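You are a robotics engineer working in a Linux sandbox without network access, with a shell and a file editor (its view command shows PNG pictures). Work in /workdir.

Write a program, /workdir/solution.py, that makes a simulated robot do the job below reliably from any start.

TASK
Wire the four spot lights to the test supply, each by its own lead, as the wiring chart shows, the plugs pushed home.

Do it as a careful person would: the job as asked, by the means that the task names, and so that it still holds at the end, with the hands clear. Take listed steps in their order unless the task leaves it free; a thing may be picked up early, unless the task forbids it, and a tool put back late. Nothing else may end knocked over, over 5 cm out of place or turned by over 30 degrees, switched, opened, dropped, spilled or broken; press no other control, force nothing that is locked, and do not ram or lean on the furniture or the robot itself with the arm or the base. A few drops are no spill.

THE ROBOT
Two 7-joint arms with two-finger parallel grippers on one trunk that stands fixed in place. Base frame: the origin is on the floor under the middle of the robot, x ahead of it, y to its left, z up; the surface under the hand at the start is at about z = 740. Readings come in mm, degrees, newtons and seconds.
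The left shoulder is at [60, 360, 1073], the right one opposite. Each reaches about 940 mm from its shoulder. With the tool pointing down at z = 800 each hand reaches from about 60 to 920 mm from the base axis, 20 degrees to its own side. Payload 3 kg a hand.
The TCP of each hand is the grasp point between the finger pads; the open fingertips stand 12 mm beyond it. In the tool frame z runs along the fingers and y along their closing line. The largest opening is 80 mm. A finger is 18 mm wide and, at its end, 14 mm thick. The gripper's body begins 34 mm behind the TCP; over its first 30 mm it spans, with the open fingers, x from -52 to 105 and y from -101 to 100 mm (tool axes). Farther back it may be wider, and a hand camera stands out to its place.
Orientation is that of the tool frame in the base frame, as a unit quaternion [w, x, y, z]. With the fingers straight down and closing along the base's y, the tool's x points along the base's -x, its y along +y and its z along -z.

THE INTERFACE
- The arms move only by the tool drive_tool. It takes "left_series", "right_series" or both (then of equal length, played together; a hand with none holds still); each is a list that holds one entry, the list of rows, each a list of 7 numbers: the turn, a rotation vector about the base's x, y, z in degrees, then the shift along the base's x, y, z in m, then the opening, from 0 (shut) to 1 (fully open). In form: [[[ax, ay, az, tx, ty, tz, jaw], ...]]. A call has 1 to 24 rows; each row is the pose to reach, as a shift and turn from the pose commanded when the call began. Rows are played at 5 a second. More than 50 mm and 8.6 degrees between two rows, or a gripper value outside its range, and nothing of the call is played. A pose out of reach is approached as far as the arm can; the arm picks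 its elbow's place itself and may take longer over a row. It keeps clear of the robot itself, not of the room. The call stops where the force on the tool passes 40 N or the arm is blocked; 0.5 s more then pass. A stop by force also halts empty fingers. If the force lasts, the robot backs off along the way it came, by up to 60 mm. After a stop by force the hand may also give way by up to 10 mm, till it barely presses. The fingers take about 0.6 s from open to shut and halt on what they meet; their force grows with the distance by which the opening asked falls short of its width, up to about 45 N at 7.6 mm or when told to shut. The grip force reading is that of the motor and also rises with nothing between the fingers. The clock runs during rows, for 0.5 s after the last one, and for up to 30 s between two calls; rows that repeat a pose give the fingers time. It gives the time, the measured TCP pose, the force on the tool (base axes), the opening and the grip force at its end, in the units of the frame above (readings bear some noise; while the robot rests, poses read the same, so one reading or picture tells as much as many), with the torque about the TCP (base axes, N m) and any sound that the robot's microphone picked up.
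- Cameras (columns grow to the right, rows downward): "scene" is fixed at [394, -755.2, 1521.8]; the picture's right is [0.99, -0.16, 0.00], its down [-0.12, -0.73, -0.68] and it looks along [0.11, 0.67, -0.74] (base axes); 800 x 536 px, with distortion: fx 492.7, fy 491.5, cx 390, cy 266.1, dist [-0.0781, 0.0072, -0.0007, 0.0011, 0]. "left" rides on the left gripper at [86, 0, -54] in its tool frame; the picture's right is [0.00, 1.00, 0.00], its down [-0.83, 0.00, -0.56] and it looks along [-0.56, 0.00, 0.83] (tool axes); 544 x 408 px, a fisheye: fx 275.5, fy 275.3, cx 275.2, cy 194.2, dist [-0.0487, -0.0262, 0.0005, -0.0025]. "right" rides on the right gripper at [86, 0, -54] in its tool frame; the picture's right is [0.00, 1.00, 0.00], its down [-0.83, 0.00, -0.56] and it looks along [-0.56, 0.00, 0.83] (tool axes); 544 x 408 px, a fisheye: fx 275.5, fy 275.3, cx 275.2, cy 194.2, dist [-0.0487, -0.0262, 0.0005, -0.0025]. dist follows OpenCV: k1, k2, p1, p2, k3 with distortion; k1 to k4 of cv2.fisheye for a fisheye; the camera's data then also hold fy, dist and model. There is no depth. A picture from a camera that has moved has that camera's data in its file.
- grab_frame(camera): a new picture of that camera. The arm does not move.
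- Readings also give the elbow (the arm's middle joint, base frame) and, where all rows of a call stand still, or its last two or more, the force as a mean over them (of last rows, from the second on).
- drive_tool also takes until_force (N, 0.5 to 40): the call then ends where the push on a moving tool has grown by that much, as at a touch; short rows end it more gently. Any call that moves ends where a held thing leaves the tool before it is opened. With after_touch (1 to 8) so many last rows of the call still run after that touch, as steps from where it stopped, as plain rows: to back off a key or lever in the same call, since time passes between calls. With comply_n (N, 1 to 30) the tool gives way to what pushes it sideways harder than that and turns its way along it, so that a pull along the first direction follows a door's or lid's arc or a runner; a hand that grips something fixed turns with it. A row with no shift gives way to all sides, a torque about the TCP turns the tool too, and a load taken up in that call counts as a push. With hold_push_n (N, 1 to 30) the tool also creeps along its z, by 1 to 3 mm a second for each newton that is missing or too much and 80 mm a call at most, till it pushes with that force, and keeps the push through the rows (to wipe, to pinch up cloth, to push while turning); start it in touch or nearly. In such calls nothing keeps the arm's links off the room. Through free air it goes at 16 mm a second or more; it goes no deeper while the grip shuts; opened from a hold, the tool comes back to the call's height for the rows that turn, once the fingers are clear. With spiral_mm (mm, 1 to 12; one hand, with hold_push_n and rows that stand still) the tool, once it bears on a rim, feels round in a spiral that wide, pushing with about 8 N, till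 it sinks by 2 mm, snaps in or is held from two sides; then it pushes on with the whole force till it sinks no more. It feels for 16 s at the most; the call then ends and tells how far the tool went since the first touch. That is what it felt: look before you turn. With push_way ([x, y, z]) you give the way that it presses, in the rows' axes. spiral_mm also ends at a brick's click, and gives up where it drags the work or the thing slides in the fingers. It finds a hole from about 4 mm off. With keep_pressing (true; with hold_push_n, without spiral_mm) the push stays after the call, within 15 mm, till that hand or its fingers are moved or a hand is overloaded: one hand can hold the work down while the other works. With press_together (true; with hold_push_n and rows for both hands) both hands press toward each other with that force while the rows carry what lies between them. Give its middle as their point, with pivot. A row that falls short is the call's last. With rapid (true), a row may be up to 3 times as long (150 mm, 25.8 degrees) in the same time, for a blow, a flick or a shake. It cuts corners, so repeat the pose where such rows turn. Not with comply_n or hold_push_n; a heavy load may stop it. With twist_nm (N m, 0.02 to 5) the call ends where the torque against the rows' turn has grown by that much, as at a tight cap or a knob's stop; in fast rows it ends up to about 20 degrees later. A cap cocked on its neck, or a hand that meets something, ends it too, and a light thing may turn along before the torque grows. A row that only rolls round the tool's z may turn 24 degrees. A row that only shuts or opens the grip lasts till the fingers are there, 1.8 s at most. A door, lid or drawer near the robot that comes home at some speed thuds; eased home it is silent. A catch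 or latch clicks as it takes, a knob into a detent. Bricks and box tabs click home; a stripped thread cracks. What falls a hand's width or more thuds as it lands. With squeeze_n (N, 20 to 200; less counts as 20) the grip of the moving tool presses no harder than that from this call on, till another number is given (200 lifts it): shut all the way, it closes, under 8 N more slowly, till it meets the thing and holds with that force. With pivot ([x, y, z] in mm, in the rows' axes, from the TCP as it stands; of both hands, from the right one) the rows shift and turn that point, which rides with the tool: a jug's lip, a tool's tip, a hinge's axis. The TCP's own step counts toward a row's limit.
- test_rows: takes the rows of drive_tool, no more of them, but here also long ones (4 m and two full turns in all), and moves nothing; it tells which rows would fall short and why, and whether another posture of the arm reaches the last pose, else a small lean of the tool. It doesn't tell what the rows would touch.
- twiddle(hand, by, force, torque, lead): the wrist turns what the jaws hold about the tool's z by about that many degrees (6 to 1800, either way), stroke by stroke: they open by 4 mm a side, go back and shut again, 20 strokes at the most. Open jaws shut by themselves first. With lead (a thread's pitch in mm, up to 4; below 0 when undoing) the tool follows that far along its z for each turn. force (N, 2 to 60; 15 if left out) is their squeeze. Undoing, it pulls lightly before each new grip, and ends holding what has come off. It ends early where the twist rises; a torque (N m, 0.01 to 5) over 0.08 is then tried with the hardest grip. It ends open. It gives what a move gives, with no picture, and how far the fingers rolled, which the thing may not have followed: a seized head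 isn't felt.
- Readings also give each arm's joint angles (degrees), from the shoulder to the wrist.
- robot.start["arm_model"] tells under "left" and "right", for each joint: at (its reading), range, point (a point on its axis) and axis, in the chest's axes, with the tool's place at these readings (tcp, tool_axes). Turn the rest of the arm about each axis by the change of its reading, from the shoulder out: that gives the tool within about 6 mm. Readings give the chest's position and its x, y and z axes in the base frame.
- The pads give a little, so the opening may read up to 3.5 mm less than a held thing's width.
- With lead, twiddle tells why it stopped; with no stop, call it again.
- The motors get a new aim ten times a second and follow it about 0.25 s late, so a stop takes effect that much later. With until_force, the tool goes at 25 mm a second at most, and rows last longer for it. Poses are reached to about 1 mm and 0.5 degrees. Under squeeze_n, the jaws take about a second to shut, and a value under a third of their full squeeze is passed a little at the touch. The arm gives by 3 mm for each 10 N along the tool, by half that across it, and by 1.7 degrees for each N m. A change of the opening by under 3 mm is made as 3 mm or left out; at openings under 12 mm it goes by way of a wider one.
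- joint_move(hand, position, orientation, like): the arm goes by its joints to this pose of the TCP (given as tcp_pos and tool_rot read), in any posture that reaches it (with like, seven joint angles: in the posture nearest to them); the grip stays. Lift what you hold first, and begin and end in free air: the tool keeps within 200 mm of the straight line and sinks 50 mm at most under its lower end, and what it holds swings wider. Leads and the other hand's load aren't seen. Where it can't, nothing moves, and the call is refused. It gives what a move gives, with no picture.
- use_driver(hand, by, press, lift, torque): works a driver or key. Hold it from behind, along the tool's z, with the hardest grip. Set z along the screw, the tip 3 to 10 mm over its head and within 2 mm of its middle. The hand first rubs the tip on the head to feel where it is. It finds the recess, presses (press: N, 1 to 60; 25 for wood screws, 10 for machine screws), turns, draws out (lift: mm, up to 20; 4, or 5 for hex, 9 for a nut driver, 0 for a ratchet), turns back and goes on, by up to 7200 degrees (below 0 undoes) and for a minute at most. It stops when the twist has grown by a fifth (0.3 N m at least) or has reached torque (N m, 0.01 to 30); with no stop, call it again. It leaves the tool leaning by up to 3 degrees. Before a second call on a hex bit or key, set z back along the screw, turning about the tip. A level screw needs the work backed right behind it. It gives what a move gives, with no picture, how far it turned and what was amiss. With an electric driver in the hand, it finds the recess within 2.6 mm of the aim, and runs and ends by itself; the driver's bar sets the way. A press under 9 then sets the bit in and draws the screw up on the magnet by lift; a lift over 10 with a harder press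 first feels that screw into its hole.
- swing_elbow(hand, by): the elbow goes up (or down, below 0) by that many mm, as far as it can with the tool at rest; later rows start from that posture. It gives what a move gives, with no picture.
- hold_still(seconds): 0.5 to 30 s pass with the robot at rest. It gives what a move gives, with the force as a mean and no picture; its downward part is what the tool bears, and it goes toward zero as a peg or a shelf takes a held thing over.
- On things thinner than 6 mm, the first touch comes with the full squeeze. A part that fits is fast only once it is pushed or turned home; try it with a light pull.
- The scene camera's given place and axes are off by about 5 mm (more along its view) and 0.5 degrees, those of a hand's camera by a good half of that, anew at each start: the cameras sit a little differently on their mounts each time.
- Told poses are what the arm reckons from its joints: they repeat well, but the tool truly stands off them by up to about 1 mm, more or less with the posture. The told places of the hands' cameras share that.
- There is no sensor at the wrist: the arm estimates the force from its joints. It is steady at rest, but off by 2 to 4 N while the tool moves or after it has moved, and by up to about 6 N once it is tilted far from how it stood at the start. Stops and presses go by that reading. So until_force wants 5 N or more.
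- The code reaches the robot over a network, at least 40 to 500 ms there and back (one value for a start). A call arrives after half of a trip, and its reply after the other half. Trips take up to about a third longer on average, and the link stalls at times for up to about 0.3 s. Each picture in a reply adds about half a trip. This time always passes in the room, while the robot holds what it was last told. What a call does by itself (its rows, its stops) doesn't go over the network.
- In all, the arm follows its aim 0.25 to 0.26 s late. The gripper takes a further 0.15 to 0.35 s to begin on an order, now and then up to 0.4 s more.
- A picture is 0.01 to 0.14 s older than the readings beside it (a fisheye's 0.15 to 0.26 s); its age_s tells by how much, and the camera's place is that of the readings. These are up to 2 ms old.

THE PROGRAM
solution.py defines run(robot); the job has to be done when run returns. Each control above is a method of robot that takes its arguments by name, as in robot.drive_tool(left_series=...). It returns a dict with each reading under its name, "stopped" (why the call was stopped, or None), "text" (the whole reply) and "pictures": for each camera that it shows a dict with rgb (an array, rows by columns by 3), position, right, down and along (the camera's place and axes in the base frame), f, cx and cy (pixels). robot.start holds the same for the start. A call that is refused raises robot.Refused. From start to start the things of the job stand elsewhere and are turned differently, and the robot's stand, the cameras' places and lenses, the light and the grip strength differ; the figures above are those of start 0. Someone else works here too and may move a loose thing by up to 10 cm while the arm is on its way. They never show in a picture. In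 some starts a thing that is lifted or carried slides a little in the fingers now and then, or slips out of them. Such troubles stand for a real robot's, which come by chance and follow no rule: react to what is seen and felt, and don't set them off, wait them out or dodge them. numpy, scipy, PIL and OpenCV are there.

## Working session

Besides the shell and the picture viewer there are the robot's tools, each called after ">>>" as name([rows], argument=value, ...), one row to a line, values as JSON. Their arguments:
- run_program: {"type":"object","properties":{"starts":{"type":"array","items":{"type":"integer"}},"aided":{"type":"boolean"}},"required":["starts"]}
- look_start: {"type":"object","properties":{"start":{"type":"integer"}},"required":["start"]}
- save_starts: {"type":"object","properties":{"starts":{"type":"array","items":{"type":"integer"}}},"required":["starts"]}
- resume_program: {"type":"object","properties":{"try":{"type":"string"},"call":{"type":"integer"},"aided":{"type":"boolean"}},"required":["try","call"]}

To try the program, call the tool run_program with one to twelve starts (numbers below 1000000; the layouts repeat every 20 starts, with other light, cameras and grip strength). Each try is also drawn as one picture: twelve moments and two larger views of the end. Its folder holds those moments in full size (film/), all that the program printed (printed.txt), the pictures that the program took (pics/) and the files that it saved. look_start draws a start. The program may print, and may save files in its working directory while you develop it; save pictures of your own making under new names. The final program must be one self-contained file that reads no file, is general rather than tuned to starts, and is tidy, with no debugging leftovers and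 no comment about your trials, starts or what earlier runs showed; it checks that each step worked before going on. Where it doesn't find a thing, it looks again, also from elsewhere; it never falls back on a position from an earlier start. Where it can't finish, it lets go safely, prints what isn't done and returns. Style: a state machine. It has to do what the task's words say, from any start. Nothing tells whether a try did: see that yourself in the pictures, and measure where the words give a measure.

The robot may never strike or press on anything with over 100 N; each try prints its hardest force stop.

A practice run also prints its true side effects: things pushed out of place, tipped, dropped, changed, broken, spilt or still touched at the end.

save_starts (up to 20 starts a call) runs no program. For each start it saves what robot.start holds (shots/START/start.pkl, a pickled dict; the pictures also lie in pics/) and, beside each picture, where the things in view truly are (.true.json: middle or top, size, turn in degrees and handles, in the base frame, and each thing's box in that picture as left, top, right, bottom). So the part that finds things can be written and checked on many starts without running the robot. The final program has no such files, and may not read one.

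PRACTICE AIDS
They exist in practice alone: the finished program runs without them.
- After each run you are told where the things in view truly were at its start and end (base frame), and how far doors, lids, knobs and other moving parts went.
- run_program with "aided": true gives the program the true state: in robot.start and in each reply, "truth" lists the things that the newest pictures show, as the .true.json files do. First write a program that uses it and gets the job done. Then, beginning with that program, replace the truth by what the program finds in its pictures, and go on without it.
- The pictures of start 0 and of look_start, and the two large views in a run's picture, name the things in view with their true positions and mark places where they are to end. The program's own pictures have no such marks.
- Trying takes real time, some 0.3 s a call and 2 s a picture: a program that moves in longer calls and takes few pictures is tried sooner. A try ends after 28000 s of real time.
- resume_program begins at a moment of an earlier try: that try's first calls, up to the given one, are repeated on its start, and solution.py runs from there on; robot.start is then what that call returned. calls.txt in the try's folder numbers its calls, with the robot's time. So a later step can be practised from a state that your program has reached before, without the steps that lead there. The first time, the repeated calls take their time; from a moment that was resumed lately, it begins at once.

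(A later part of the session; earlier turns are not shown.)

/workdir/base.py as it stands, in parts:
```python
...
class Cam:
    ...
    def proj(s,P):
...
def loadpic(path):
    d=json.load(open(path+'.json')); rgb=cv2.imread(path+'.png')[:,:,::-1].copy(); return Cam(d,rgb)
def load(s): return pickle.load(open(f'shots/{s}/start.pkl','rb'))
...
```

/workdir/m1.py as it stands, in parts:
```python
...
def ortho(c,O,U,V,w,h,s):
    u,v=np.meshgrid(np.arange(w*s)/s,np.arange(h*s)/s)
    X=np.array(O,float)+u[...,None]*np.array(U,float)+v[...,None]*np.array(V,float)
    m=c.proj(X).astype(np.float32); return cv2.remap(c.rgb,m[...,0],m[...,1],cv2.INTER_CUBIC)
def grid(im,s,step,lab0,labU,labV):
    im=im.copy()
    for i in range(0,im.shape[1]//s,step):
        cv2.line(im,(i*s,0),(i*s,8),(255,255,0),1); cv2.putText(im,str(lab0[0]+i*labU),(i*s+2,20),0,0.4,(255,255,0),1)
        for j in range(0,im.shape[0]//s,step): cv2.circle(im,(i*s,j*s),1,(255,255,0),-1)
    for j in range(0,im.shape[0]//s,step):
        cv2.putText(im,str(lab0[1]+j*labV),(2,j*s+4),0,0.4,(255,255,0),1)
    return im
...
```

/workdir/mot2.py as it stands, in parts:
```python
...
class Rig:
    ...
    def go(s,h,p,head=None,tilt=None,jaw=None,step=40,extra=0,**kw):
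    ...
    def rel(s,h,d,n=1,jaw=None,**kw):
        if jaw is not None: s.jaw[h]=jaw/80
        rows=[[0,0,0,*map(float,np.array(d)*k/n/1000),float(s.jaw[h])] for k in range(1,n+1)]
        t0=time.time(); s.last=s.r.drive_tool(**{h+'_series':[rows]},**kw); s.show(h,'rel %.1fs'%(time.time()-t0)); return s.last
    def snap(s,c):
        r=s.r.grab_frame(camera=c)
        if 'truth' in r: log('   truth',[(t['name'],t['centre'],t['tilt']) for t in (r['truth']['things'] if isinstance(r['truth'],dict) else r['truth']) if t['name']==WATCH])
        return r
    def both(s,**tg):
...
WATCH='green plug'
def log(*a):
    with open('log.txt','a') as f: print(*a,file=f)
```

View /workdir/v/a.png

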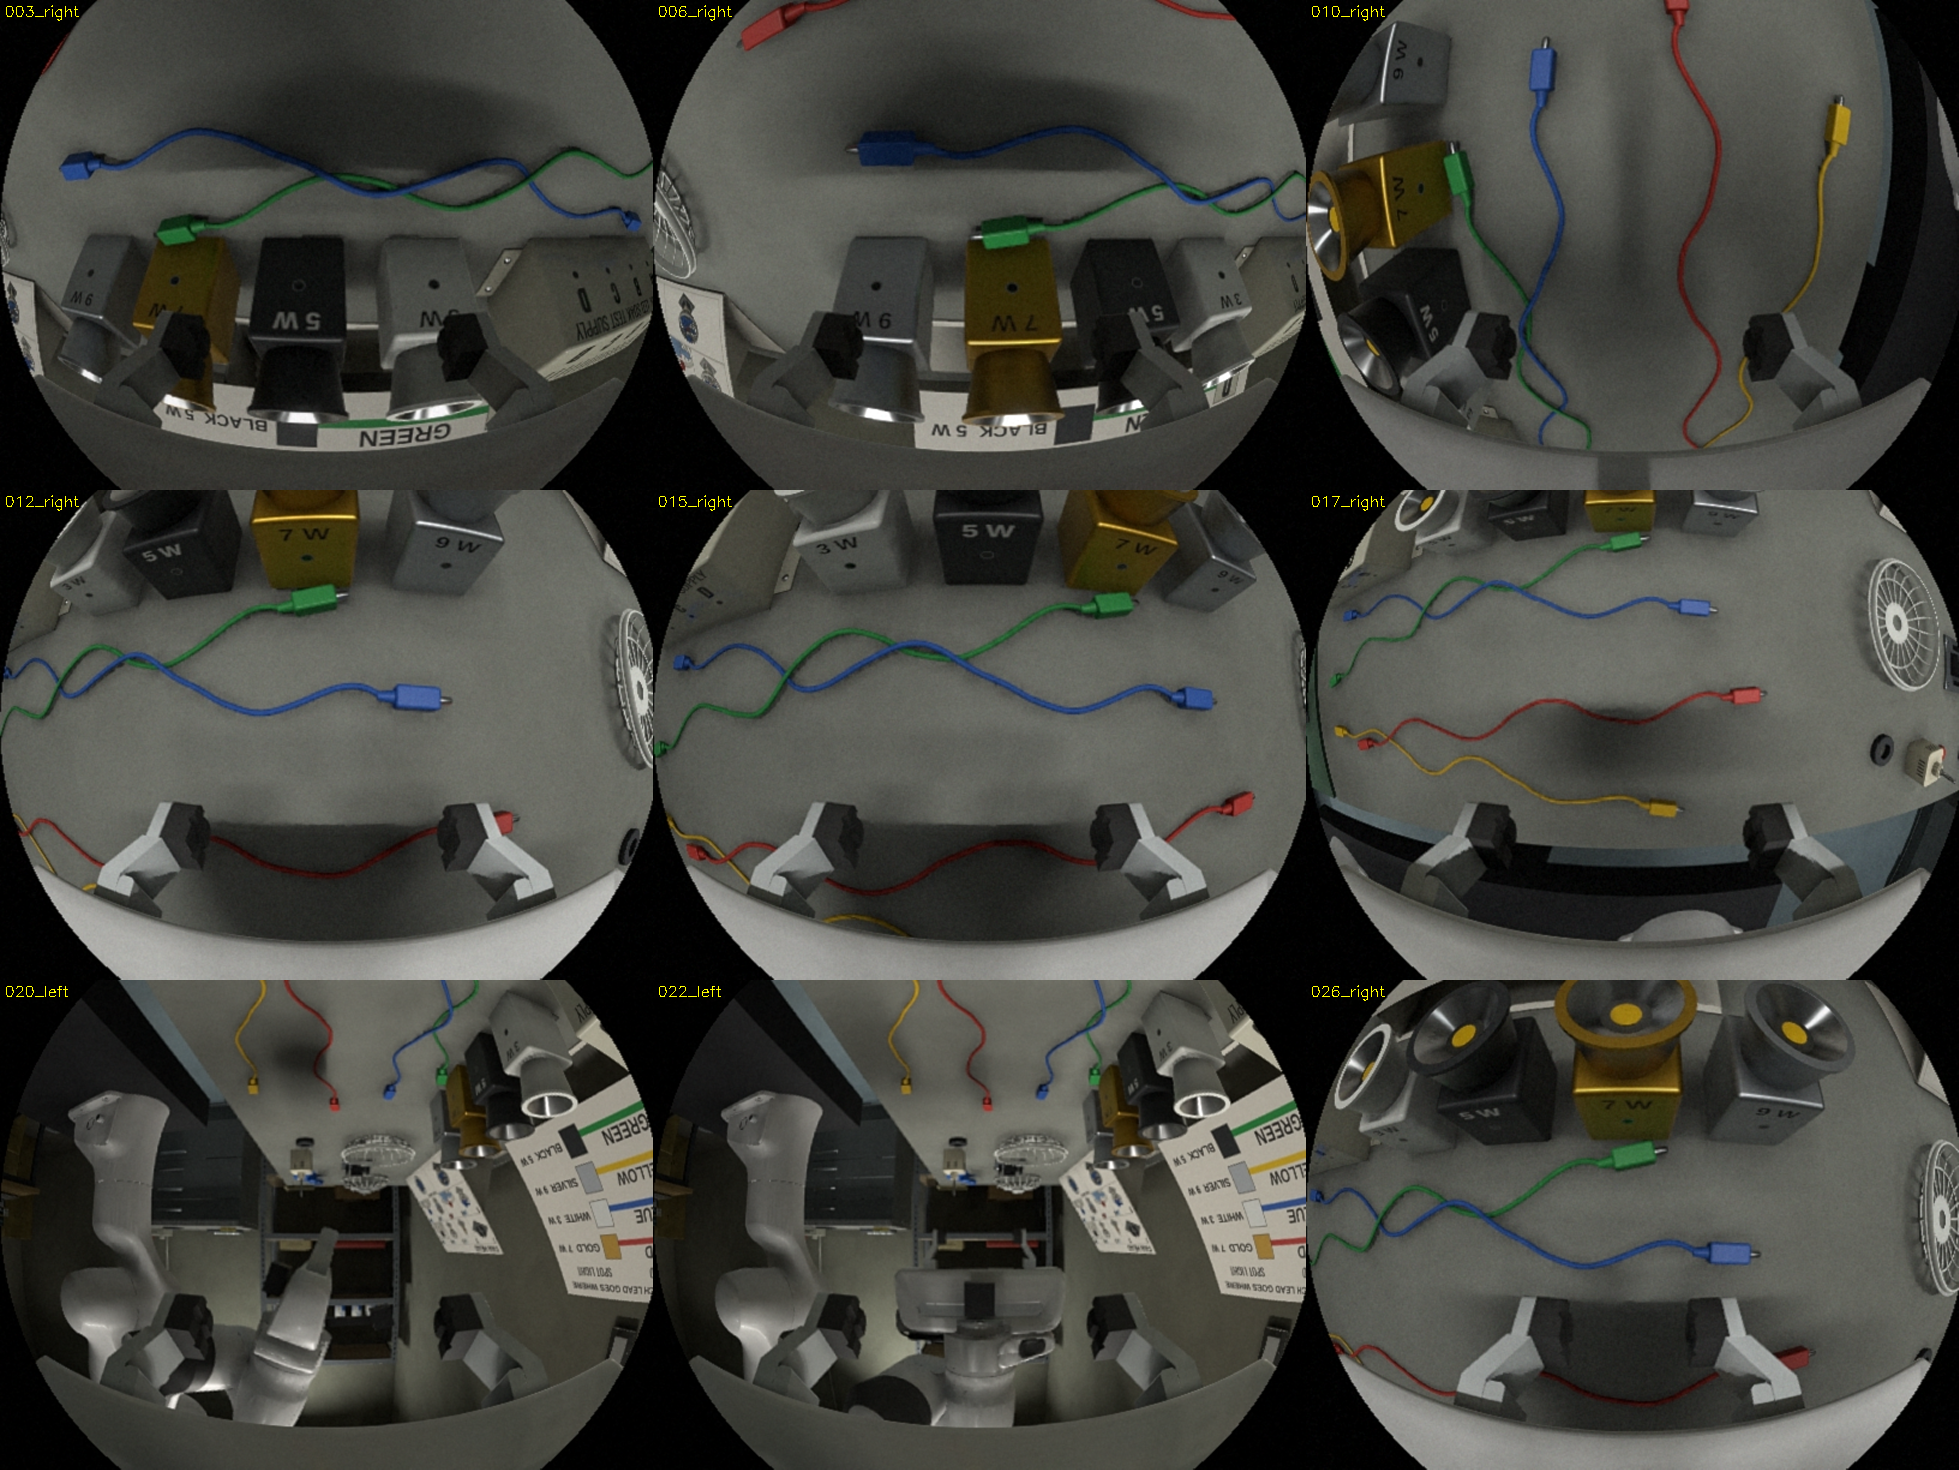

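View /workdir/v/b.png

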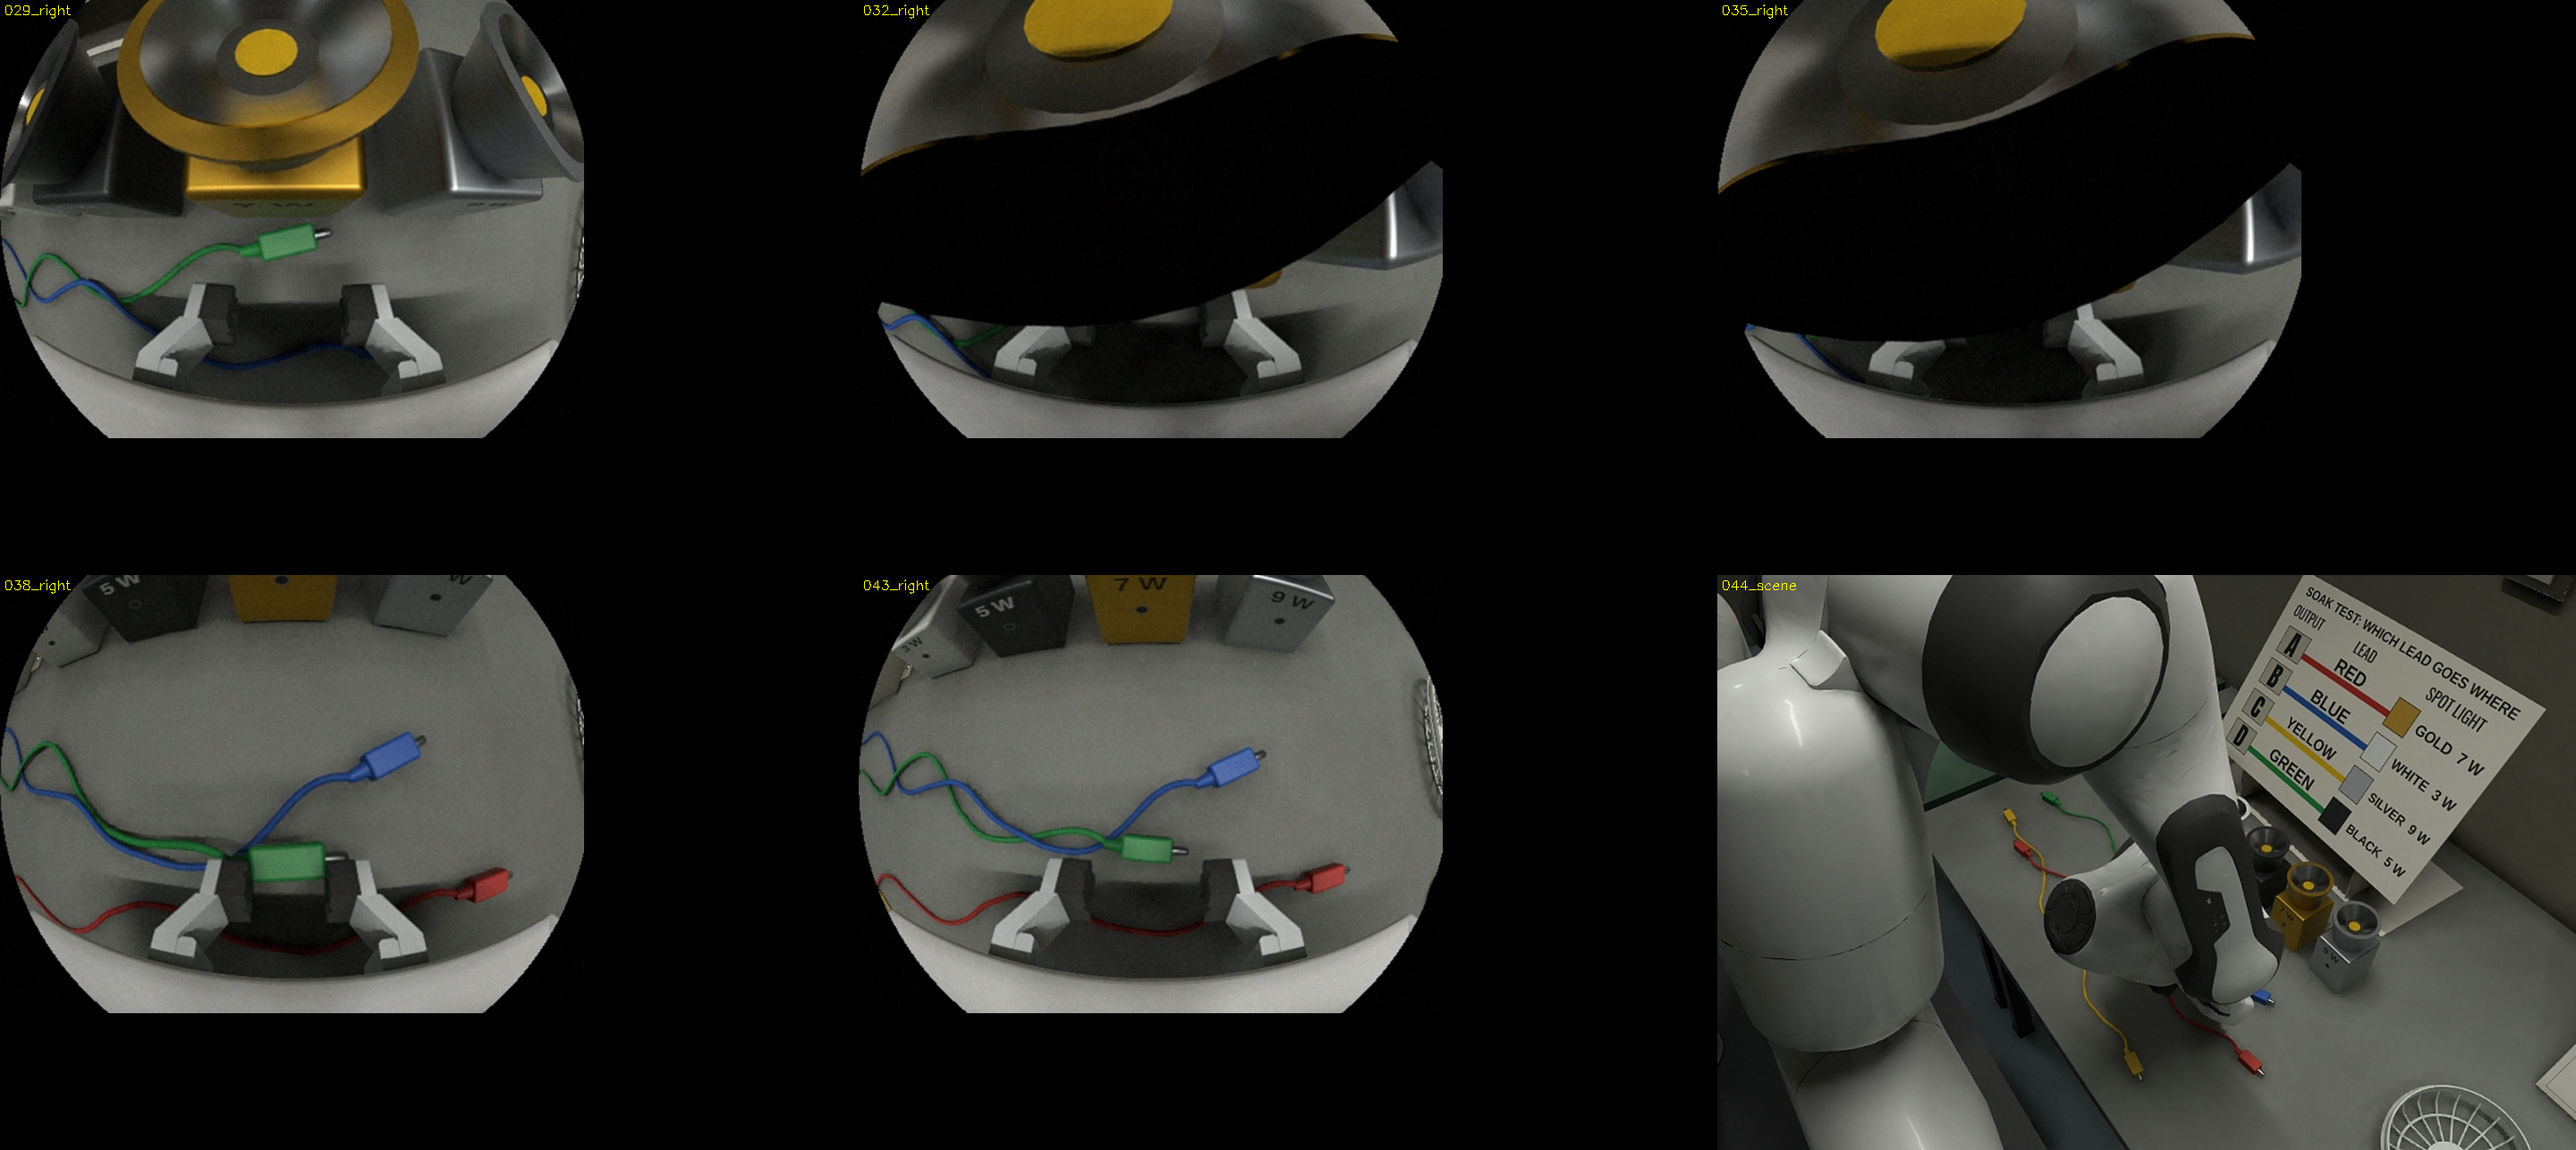

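```bash
cd /workdir && cat runs/006_start11/pics/003_right.json; echo; cat > c1.py <<'E'
from m1 import *
P='runs/006_start11/pics/'
rows=[]
for n in ['003','006','010','012','015','026','038']:
    c=loadpic(P+n+'_right'); r=[]
    for k in range(4):
        y=10-125-82*k
        im=ortho(c,[575,y+12,792],[0,-1,0],[0,0,-1],24,24,6)
        im=(im.astype(float)/max(20,im.mean())*120).clip(0,255).astype(np.uint8); cv2.drawMarker(im,(72,72),(255,0,0),0,8); r.append(im)
    rows.append(np.vstack(r))
P='runs/002_start0/pics/'
for n in ['002','005','009']:
    c=loadpic(P+n+'_left'); r=[]
    for k in range(4):
        y=-40+50*k
        im=ortho(c,[675,y+12,792],[0,-1,0],[0,0,-1],24,24,6)
        im=(im.astype(float)/max(20,im.mean())*120).clip(0,255).astype(np.uint8); cv2.drawMarker(im,(72,72),(255,0,0),0,8); r.append(im)
    rows.append(np.vstack(r))
cv2.imwrite('v/a.png',np.hstack(rows)[:,:,::-1])
E
python3 c1.py
```

```text
{"position": [407.1, -179.9, 881.0], "right": [0.0014, 1.0, -0.0068], "down": [0.6515, 0.0043, 0.7586], "along": [0.7586, -0.0055, -0.6515], "f": 275.5, "cx": 275.2, "cy": 194.2, "fy": 275.3, "dist": [-0.0487, -0.0262, 0.0005, -0.0025], "model": "fisheye", "age_s": 0.22}
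```

View /workdir/v/a.png

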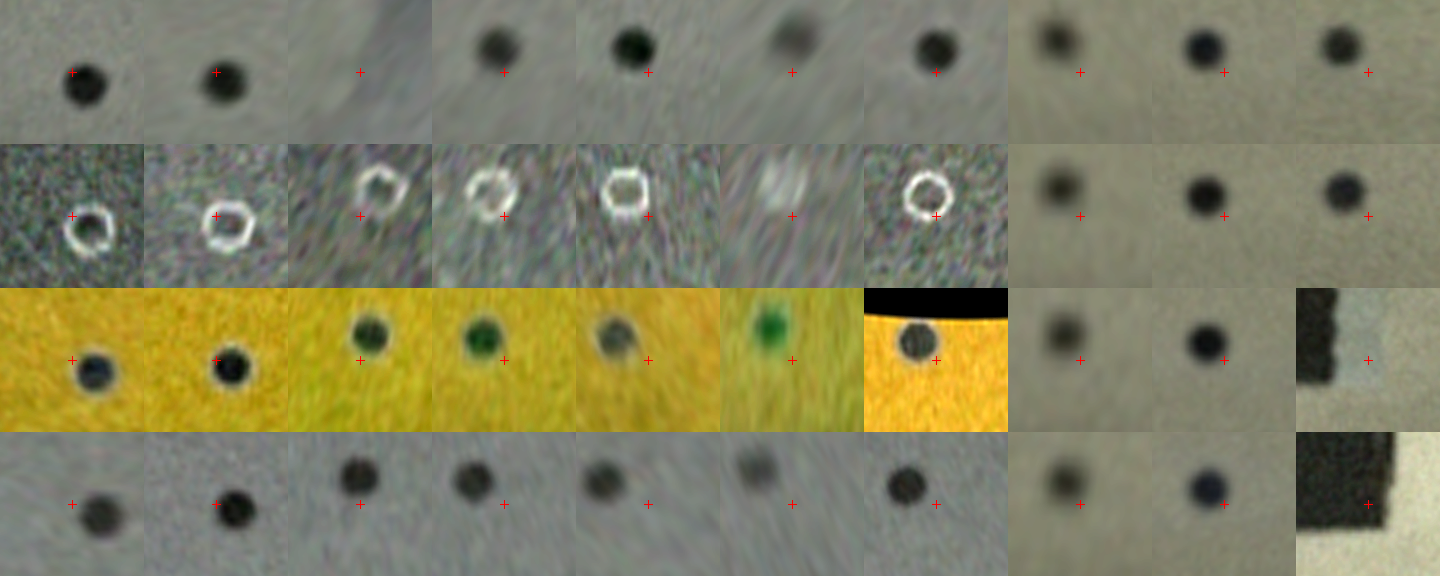

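```bash
cd /workdir && cat > c2.py <<'E'
from m1 import *
from scipy.optimize import least_squares
import copy
S=3
def templ(f):
    r=np.hypot(*np.meshgrid(*[np.arange(-20,21)/S]*2)); return cv2.GaussianBlur(f(r).astype(np.float32),(0,0),1.8)
TD=templ(lambda r:r>3.3); TR=templ(lambda r:abs(r-3.7)<0.6)
def locate(c,P,reach=9):
    n=int((reach+7)*S); a=np.arange(-n,n+1)/S
    X=P+a[None,:,None]*np.array([0,1,0])+a[:,None,None]*np.array([0,0,1])
    m=c.proj(X).astype(np.float32)
    g=cv2.remap(c.rgb.astype(np.float32).mean(2),m[...,0],m[...,1],cv2.INTER_LINEAR)
    g=cv2.GaussianBlur(g,(0,0),1)
    best=None
    for T in (TD,TR):
        r=cv2.matchTemplate(g,T,cv2.TM_CCOEFF_NORMED); _,v,_,(j,i)=cv2.minMaxLoc(r)
        if 0<i<r.shape[0]-1 and 0<j<r.shape[1]-1 and (best is None or v>best[0]):
            di=(r[i-1,j]-r[i+1,j])/2/(r[i-1,j]+r[i+1,j]-2*v); dj=(r[i,j-1]-r[i,j+1])/2/(r[i,j-1]+r[i,j+1]-2*v)
            best=(v,P+np.array([0,j+dj+20-n,i+di+20-n])/S)
    return best
def adj(c,m):
    d=copy.copy(c); d.p=c.p+c.R@m[:3]; d.R=c.R@Rot.from_rotvec(np.radians(m[3:6])).as_matrix(); return d
def ba(C,P0):
    obs=[]
    for i,c in enumerate(C):
        for k,P in enumerate(P0):
            b=locate(c,P)
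            if b and b[0]>0.7: obs.append((i,k,c.proj(b[1])))
    def f(v):
        D=[adj(c,v) for c in C]; Q=v[6:].reshape(-1,3)
        return np.concatenate([np.concatenate([(D[i].proj(Q[k])-uv)/0.7 for i,k,uv in obs]),v[:3]/3,v[3:6]/0.35])
    r=least_squares(f,np.r_[np.zeros(6),P0.ravel()],loss='soft_l1')
    cov=np.linalg.inv(r.jac.T@r.jac)
    print(len(obs),'mount',r.x[:6].round(2),'sd',np.sqrt(np.diag(cov))[:9].round(2),'rms',0.7*np.sqrt((r.fun[:-6]**2).mean()).round(2)); print((r.x[6:].reshape(-1,3)-P0).round(1).tolist())
    return r.x[:6]
if __name__=='__main__':
    P='runs/006_start11/pics/'
    P0=np.array([[575,10-125-82*k,780.] for k in range(4)])
    for names in (['003','006','010','012','015','026','038','017'],['003','006','012','015'],['003','006','010','012','015'],['012','015','026','038','017']):
        m=ba([loadpic(P+n+'_right') for n in names],P0)
E
python3 c2.py
```

```text
28 mount [ 2.65  2.16  0.05  0.05  0.16 -0.03] sd [0.53 0.54 0.9  0.16 0.14 0.13 0.76 0.6  0.95] rms 0.294
[[-0.1, 0.6, 0.5], [-0.1, 0.6, 0.7], [-0.3, 0.7, 0.9], [0.1, 0.7, 1.0]]
16 mount [ 2.79  1.72  0.71 -0.03  0.16 -0.11] sd [0.67 1.4  2.97 0.23 0.18 0.15 1.72 0.69 2.9 ] rms 0.23099999999999998
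[[-0.1, 0.7, -0.1], [-0.0, 0.7, 0.1], [0.2, 0.8, 0.2], [0.7, 0.6, 0.2]]
19 mount [ 2.86  1.8  -0.03 -0.07  0.12 -0.02] sd [0.64 0.79 0.95 0.22 0.17 0.15 1.03 0.69 1.17] rms 0.287
[[-0.1, 0.7, 0.5], [-0.4, 0.6, 1.0], [-0.2, 0.7, 0.9], [0.1, 0.7, 0.9]]
17 mount [0.17 0.99 0.17 0.17 0.14 0.03] sd [3.   2.59 1.99 0.27 0.21 0.16 2.84 3.2  2.19] rms 0.196
[[1.5, 3.0, 1.0], [1.7, 3.0, 0.9], [1.3, 3.1, 1.1], [1.6, 3.0, 1.0]]
```

```bash
cd /workdir && cat > c3.py <<'E'
from c2 import *
P='runs/006_start11/pics/'
m=np.array([2.65,2.16,0.05,0.05,0.16,-0.03])
C={n:adj(loadpic(P+n+'_right'),m) for n in ['006','026','029','017','010','015','003']}
y=-279
a=grid(br(ortho(C['006'],[575,y+60,870],[0,-1,0],[0,0,-1],120,140,4),2),4,10,(60,870),-1,-1)
ims=[a]
for n in ['026','029','017']:
    ims.append(grid(br(ortho(C[n],[650,y+60,852],[0,-1,0],[-1,0,0],120,140,4),1.5),4,10,(60,650),-1,-1))
cv2.imwrite('v/a.png',np.hstack(ims)[:,:,::-1])
E
python3 c3.py; cat shots/11/pics/*scene*.true.json | head -c 3000
```

```text
{"time_s": 0.0, "things": [{"name": "red lead", "centre": [390.0, -157.0, 743.0], "corners": [[363.0, 60.0, 748.0], [416.0, -374.0, 747.0], [416.0, -374.0, 747.0], [363.0, 60.0, 748.0]], "top_z": 748.0, "box": [290, 262, 485, 441]}, {"name": "red plug", "centre": [360.0, 82.0, 747.0], "size": [14.0, 14.0, 48.0], "yaw": -82.0, "tilt": 88, "foot_top_z": [740.0, 755.0], "box": [275, 247, 294, 263]}, {"name": "red plug", "centre": [418.0, -396.0, 747.0], "size": [14.0, 14.0, 48.0], "yaw": 19.0, "tilt": 90, "foot_top_z": [740.0, 754.0], "box": [481, 440, 510, 467]}, {"name": "blue lead", "centre": [520.0, -117.0, 744.0], "corners": [[500.0, -322.0, 747.0], [500.0, -322.0, 747.0], [543.0, 88.0, 747.0], [543.0, 88.0, 747.0]], "top_z": 747.0, "box": [371, 212, 508, 383]}, {"name": "blue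 plug", "centre": [545.0, 110.0, 747.0], "size": [14.0, 14.0, 48.0], "yaw": 12.0, "tilt": 90, "foot_top_z": [740.0, 754.0], "box": [360, 197, 374, 212]}, {"name": "blue plug", "centre": [499.0, -344.0, 747.0], "size": [14.0, 14.0, 48.0], "yaw": 178.0, "tilt": 90, "foot_top_z": [740.0, 754.0], "box": [504, 381, 527, 409]}, {"name": "yellow lead", "centre": [339.0, -81.0, 743.0], "corners": [[304.0, -297.0, 747.0], [304.0, -297.0, 747.0], [376.0, 135.0, 747.0], [376.0, 135.0, 747.0]], "top_z": 747.0, "box": [276, 233, 383, 441]}, {"name": "yellow plug", "centre": [378.0, 157.0, 747.0], "size": [14.0, 14.0, 48.0], "yaw": 17.0, "tilt": 90, "foot_top_z": [740.0, 754.0], "box": [266, 218, 279, 235]}, {"name": "yellow plug", "centre": [300.0, -319.0, 747.0], "size": [14.0, 14.0, 48.0], "yaw": -99.0, "tilt": 90, "foot_top_z": [740.0, 754.0], "box": [379, 440, 397, 473]}, {"name": "green lead", "centre": [513.0, -60.0, 744.0], "corners": [[461.0, 139.0, 747.0], [558.0, -260.0, 747.0], [558.0, -260.0, 747.0], [461.0, 139.0, 747.0]], "top_z": 747.0, "box": [318, 213, 508, 335]}, {"name": "green plug", "centre": [456.0, 160.0, 747.0], "size": [14.0, 14.0, 48.0], "yaw": 5.0, "tilt": 90, "foot_top_z": [740.0, 754.0], "box": [301, 201, 321, 216]}, {"name": "green plug", "centre": [562.0, -282.0, 747.0], "size": [14.0, 14.0, 48.0], "yaw": 20.0, "tilt": 90, "foot_top_z": [740.0, 754.0], "box": [506, 334, 533, 354]}, {"name": "wiring chart", "centre": [796.0, -152.0, 908.0], "size": [420.0, 178.0, 335.0], "yaw": -93.0, "tilt": 0, "foot_top_z": [740.0, 1075.0], "box": [470, 22, 773, 339]}, {"name": "green stick lamp", "centre": [544.0, 361.0, 803.0], "size": [32.0, 32.0, 114.0], "yaw": -170.0, "tilt": 0, "foot_top_z": [746.0, 860.0], "box": [286, 87, 306, 134]}, {"name": "red stick lamp",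 "centre": [480.0, 361.0, 803.0], "size": [32.0, 32.0, 114.0], "yaw": -130.0, "tilt": 0, "foot_top_z": [746.0, 860.0], "box": [256, 98, 277, 146]}, {"name": "red stick lamp", "centre": [544.0, 425.0, 803.0], "size": [32.0, 32.0, 114.0], "yaw": -10.0, "tilt": 0, "foot_top_z": [746.0, 860.0], "box": [271, 74, 290, 120]}]}
```

View /workdir/v/a.png

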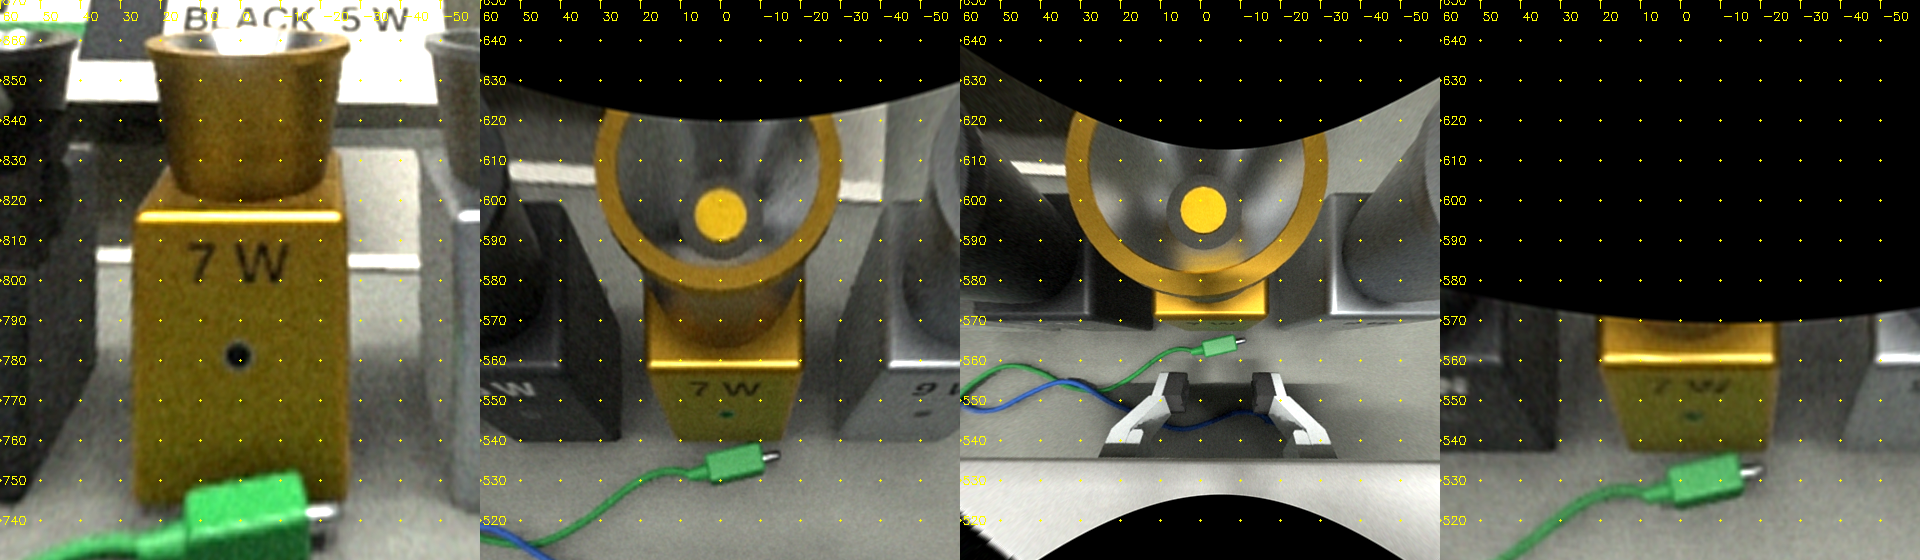

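```bash
cd /workdir
python3 - <<'E'
import json,glob
F={s:575 for s in range(20)}; F.update({16:625,18:625,0:675,17:675})
D=dict(zip(range(20),[-40,110,60,10,10,60,60,-90,-90,10,-40,10,10,60,-40,10,10,10,110,110]))
for s in range(20):
    P={}
    for f in glob.glob(f'shots/{s}/pics/*.true.json'):
        for t in json.load(open(f))['things']:
            if 'plug' in t['name']: P[(t['name'][0],int(t['centre'][1]-D[s]))]=int(F[s]-t['centre'][0])
    print(s,len(P),' '.join(f"{k[0]}({v},{k[1]})" for k,v in sorted(P.items(),key=lambda kv:(kv[0][1]<-100,kv[1]))))
E
cp mot2.py solution.py; cat >> solution.py <<'E'
def plugs(r):
    T=r['truth']['things'] if isinstance(r['truth'],dict) else r['truth']
    return [(t['name'],np.array(t['centre']),t['tilt']) for t in T if 'plug' in t['name']]
def run(robot):
    g=Rig(robot); F=575
    g.both(left=([400,200,966],90,10),right=([400,-290,966],-90,10))
    P=plugs(g.snap('left'))+plugs(g.snap('right'))+plugs(g.snap('scene'))
    n,c,_=max(P,key=lambda p:p[1][0]); other=[p[1] for p in P if p[0]==n and abs(p[1][1]-c[1])>100][0]
    h='left' if c[1]>other[1] else 'right'
    global WATCH; WATCH=n; log(n,c,h)
    if h=='left': g.both(left=([420,c[1],900],0,30),right=([400,-520,1000],-90,0))
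    else: g.both(right=([420,c[1],900],0,30),left=([400,420,1000],90,0))
    T=c+[-2.1+1,0,7+14.85]
    g.go(h,T+[-50,0,50],0,45,0); g.snap(h)
    g.go(h,T+[0,0,20],step=15); g.go(h,T+[0,0,8],step=15)
    g.go(h,T+[0,0,-4],step=2,until_force=5); g.snap(h)
    g.rel(h,[-110,0,0],11,hold_push_n=7,push_way=[0,0,-1]); g.snap(h)
    g.rel(h,[0,0,50],2); g.snap(h)
E
```

```text
0 8 b(79,182) g(185,150) y(232,63) r(252,203) b(98,-275) g(134,-305) r(237,-278) y(266,-417)
1 8 b(119,203) r(163,23) g(178,136) y(255,198) b(48,-249) r(96,-454) g(119,-318) y(262,-283)
2 8 g(39,38) b(69,199) r(206,136) y(254,198) b(85,-258) g(121,-412) r(212,-345) y(278,-283)
3 8 r(110,16) b(169,192) g(174,122) y(242,188) g(49,-318) b(186,-265) r(207,-455) y(307,-289)
4 8 b(35,130) g(47,-5) r(158,24) y(189,160) b(45,-319) g(49,-452) r(104,-455) y(184,-322)
5 8 r(17,2) b(75,166) y(236,142) g(237,207) b(96,-291) r(132,-465) g(164,-245) y(236,-340)
6 8 b(63,189) r(111,20) g(175,91) y(258,163) b(96,-267) r(137,-461) g(170,-367) y(302,-317)
7 8 b(182,144) r(212,60) g(220,177) y(301,175) b(65,-299) g(162,-276) r(205,-416) y(266,-305)
8 8 g(17,61) b(74,119) y(164,25) r(293,193) g(46,-395) b(84,-339) r(192,-278) y(197,-455)
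9 8 b(32,110) r(179,63) g(225,188) y(307,200) b(99,-342) g(141,-257) r(180,-417) y(243,-277)
10 8 r(59,74) b(117,118) y(213,205) g(266,145) b(62,-326) r(105,-403) g(162,-296) y(282,-267)
11 8 b(30,100) g(119,150) y(197,147) r(215,72) g(13,-292) b(76,-354) r(157,-406) y(275,-329)
12 8 b(46,75) g(102,168) r(186,77) y(270,70) b(13,-382) g(70,-288) r(148,-403) y(198,-406)
13 8 g(88,184) b(177,181) r(199,55) y(242,144) b(90,-262) r(136,-422) g(162,-268) y(234,-337)
14 8 b(102,130) g(131,209) r(229,196) y(271,15) b(14,-319) g(167,-247) y(194,-429) r(237,-289)
15 8 b(22,33) g(115,190) r(206,80) y(266,61) b(8,-425) g(47,-263) r(180,-401) y(226,-419)
16 8 r(55,102) b(81,189) g(160,72) y(262,89) b(45,-267) g(135,-386) r(180,-362) y(247,-392)
17 8 g(38,78) b(89,187) r(206,12) y(286,36) g(18,-379) b(42,-268) r(97,-457) y(175,-433)
18 8 b(69,156) r(150,190) g(208,172) y(271,123) b(44,-301) g(159,-282) r(196,-290) y(300,-357)
19 8 b(109,191) g(157,79) y(184,150) r(226,89) b(10,-256) g(150,-378) r(205,-386) y(239,-316)
```

>>> run_program(starts=[5,8,11,14], aided=true)

```text
start 5: the program ran to its end; ended at 17 s after 15 calls; force stops 1, the hardest at 40 N; side effects: none; picture: runs/007_start5/film.png
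truly, at the start (base frame, mm): red lead middle [500.0, -172.0, 743.0]; red plug middle [558.0, 62.0, 747.0], turned -5.0 degrees; red plug middle [443.0, -405.0, 747.0], turned -4.0 degrees; blue lead middle [490.0, -2.0, 743.0]; blue plug middle [500.0, 226.0, 747.0], turned 15.0 degrees; blue plug middle [479.0, -231.0, 747.0], turned 16.0 degrees; yellow lead middle [339.0, -39.0, 743.0]; yellow plug middle [339.0, 202.0, 747.0], turned 36.0 degrees; yellow plug middle [339.0, -280.0, 747.0], turned 12.0 degrees; green lead middle [387.0, 44.0, 743.0]; green plug middle [338.0, 267.0, 747.0], turned 85.0 degrees; green plug middle [411.0, -185.0, 747.0], turned 41.0 degrees; green stick lamp middle [544.0, 411.0, 803.0], turned -170.0 degrees; red stick lamp middle [480.0, 411.0, 803.0], turned -130.0 degrees; green stick lamp middle [416.0, 411.0, 803.0], turned 30.0 degrees; red stick lamp middle [544.0, 475.0, 803.0], turned -10.0 degrees
truly, at the end (base frame, mm): red lead middle [500.0, -172.0, 743.0]; red plug middle [551.0, 63.0, 747.0], turned -11.0 degrees; red plug middle [443.0, -405.0, 747.0], turned -3.0 degrees; blue lead middle [490.0, -2.0, 743.0]; blue plug middle [500.0, 226.0, 747.0], turned 15.0 degrees; blue plug middle [479.0, -231.0, 747.0], turned 16.0 degrees; yellow lead middle [339.0, -39.0, 743.0]; yellow plug middle [339.0, 202.0, 747.0], turned 36.0 degrees; yellow plug middle [339.0, -280.0, 747.0], turned 12.0 degrees; green lead middle [387.0, 44.0, 743.0]; green plug middle [338.0, 267.0, 747.0], turned 85.0 degrees; green plug middle [411.0, -185.0, 747.0], turned 41.0 degrees; wiring chart middle [763.0, -44.0, 908.0], turned -91.0 degrees; guard nut middle [355.0, -555.0, 746.0], turned -90.0 degrees; fan motor middle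 [340.0, -650.0, 797.0], turned -82.0 degrees; bowl guard middle [520.0, -570.0, 759.0], turned -90.0 degrees

start 8: the program ran to its end; ended at 17 s after 15 calls; force stops 0; side effects: none; picture: runs/007_start8/film.png
truly, at the start (base frame, mm): red lead middle [333.0, -133.0, 743.0]; red plug middle [282.0, 103.0, 747.0], turned 21.0 degrees; red plug middle [383.0, -368.0, 747.0], turned 22.0 degrees; blue lead middle [496.0, -200.0, 743.0]; blue plug middle [501.0, 29.0, 747.0], turned 16.0 degrees; blue plug middle [491.0, -429.0, 747.0], turned 18.0 degrees; yellow lead middle [396.0, -306.0, 743.0]; yellow plug middle [411.0, -65.0, 747.0], turned 12.0 degrees; yellow plug middle [378.0, -545.0, 747.0], turned 9.0 degrees; green lead middle [544.0, -257.0, 743.0]; green plug middle [558.0, -29.0, 747.0], turned 13.0 degrees; green plug middle [529.0, -485.0, 747.0], turned 11.0 degrees; red stick lamp middle [480.0, 261.0, 803.0], turned -130.0 degrees; green stick lamp middle [544.0, 261.0, 803.0], turned -170.0 degrees; green stick lamp middle [416.0, 261.0, 803.0], turned 30.0 degrees; red stick lamp middle [480.0, 325.0, 803.0], turned -90.0 degrees
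truly, at the end (base frame, mm): red lead middle [333.0, -133.0, 743.0]; red plug middle [282.0, 103.0, 747.0], turned 21.0 degrees; red plug middle [383.0, -368.0, 747.0], turned 22.0 degrees; blue lead middle [476.0, -201.0, 743.0]; blue plug middle [466.0, 26.0, 747.0], turned 73.0 degrees; blue plug middle [491.0, -429.0, 747.0], turned 14.0 degrees; yellow lead middle [396.0, -306.0, 743.0]; yellow plug middle [411.0, -65.0, 747.0], turned 12.0 degrees; yellow plug middle [378.0, -545.0, 747.0], turned 9.0 degrees; green lead middle [541.0, -257.0, 743.0]; green plug middle [548.0, -28.0, 747.0], turned 18.0 degrees; green plug middle [529.0, -485.0, 747.0], turned 13.0 degrees; green stick lamp middle [416.0, 261.0, 803.0], turned 30.0 degrees; red stick lamp middle [480.0, 261.0, 803.0], turned -130.0 degrees; green stick lamp middle [544.0, 261.0, 803.0], turned -170.0 degrees; guard nut middle [355.0, -705.0, 746.0], turned -90.0 degrees

start 11: the program ran to its end; ended at 19 s after 15 calls; force stops 1, the hardest at 40 N; side effects: none; picture: runs/007_start11/film.png
truly, at the start (base frame, mm): red lead middle [390.0, -157.0, 743.0]; red plug middle [360.0, 82.0, 747.0], turned -82.0 degrees; red plug middle [418.0, -396.0, 747.0], turned 19.0 degrees; blue lead middle [520.0, -117.0, 744.0]; blue plug middle [545.0, 110.0, 747.0], turned 12.0 degrees; blue plug middle [499.0, -344.0, 747.0], turned 178.0 degrees; yellow lead middle [339.0, -81.0, 743.0]; yellow plug middle [378.0, 157.0, 747.0], turned 17.0 degrees; yellow plug middle [300.0, -319.0, 747.0], turned -99.0 degrees; green lead middle [513.0, -60.0, 744.0]; green plug middle [456.0, 160.0, 747.0], turned 5.0 degrees; green plug middle [562.0, -282.0, 747.0],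 turned 20.0 degrees; wiring chart middle [796.0, -152.0, 908.0], turned -93.0 degrees; green stick lamp middle [544.0, 361.0, 803.0], turned -170.0 degrees; red stick lamp middle [480.0, 361.0, 803.0], turned -130.0 degrees; red stick lamp middle [544.0, 425.0, 803.0], turned -10.0 degrees
truly, at the end (base frame, mm): red lead middle [390.0, -157.0, 743.0]; red plug middle [360.0, 82.0, 747.0], turned -82.0 degrees; red plug middle [418.0, -396.0, 747.0], turned 19.0 degrees; blue lead middle [503.0, -117.0, 743.0]; blue plug middle [545.0, 110.0, 747.0], turned 70.0 degrees; blue plug middle [450.0, -342.0, 747.0], turned 86.0 degrees; yellow lead middle [339.0, -81.0, 743.0]; yellow plug middle [378.0, 157.0, 747.0], turned 17.0 degrees; yellow plug middle [300.0, -319.0, 747.0], turned -99.0 degrees; green lead middle [513.0, -60.0, 744.0]; green plug middle [456.0, 160.0, 747.0], turned 19.0 degrees; green plug middle [562.0, -282.0, 747.0], turned 18.0 degrees; red stick lamp middle [416.0, 425.0, 803.0], turned 150.0 degrees; green stick lamp middle [416.0, 361.0, 803.0], turned 30.0 degrees; red stick lamp middle [480.0, 425.0, 803.0], turned -90.0 degrees; red stick lamp middle [480.0, 361.0, 803.0], turned -130.0 degrees

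start 14: the program ran to its end; ended at 20 s after 15 calls; force stops 0; side effects: none; picture: runs/007_start14/film.png
truly, at the start (base frame, mm): red lead middle [354.0, -88.0, 743.0]; red plug middle [346.0, 156.0, 747.0], turned 66.0 degrees; red plug middle [338.0, -329.0, 747.0], turned -99.0 degrees; blue lead middle [517.0, -135.0, 743.0]; blue plug middle [473.0, 90.0, 747.0], turned 28.0 degrees; blue plug middle [561.0, -359.0, 747.0], turned 30.0 degrees; yellow lead middle [328.0, -246.0, 743.0]; yellow plug middle [304.0, -25.0, 747.0], turned -35.0 degrees; yellow plug middle [381.0, -469.0, 747.0], turned -18.0 degrees; green lead middle [426.0, -59.0, 743.0]; green plug middle [444.0, 169.0, 747.0], turned 12.0 degrees; green plug middle [408.0, -287.0, 747.0], turned 10.0 degrees; green stick lamp middle [544.0, 311.0, 803.0], turned -170.0 degrees; red stick lamp middle [480.0, 311.0, 803.0], turned -130.0 degrees; wiring chart middle [814.0, -132.0, 908.0], turned -86.0 degrees; red stick lamp middle [544.0, 375.0, 803.0], turned -10.0 degrees
truly, at the end (base frame, mm): red lead middle [354.0, -88.0, 743.0]; red plug middle [346.0, 156.0, 747.0], turned 66.0 degrees; red plug middle [338.0, -329.0, 747.0], turned -99.0 degrees; blue lead middle [516.0, -135.0, 743.0]; blue plug middle [473.0, 90.0, 747.0], turned 24.0 degrees; blue plug middle [550.0, -361.0, 747.0], turned 40.0 degrees; yellow lead middle [328.0, -246.0, 743.0]; yellow plug middle [304.0, -25.0, 747.0], turned -35.0 degrees; yellow plug middle [381.0, -469.0, 747.0], turned -18.0 degrees; green lead middle [426.0, -59.0, 743.0]; green plug middle [444.0, 169.0, 747.0], turned 12.0 degrees; green plug middle [408.0, -287.0, 747.0], turned 10.0 degrees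; green stick lamp middle [416.0, 439.0, 803.0], turned -50.0 degrees; red stick lamp middle [416.0, 375.0, 803.0], turned 150.0 degrees; green stick lamp middle [480.0, 439.0, 803.0], turned 110.0 degrees; red stick lamp middle [480.0, 375.0, 803.0], turned -90.0 degrees
```

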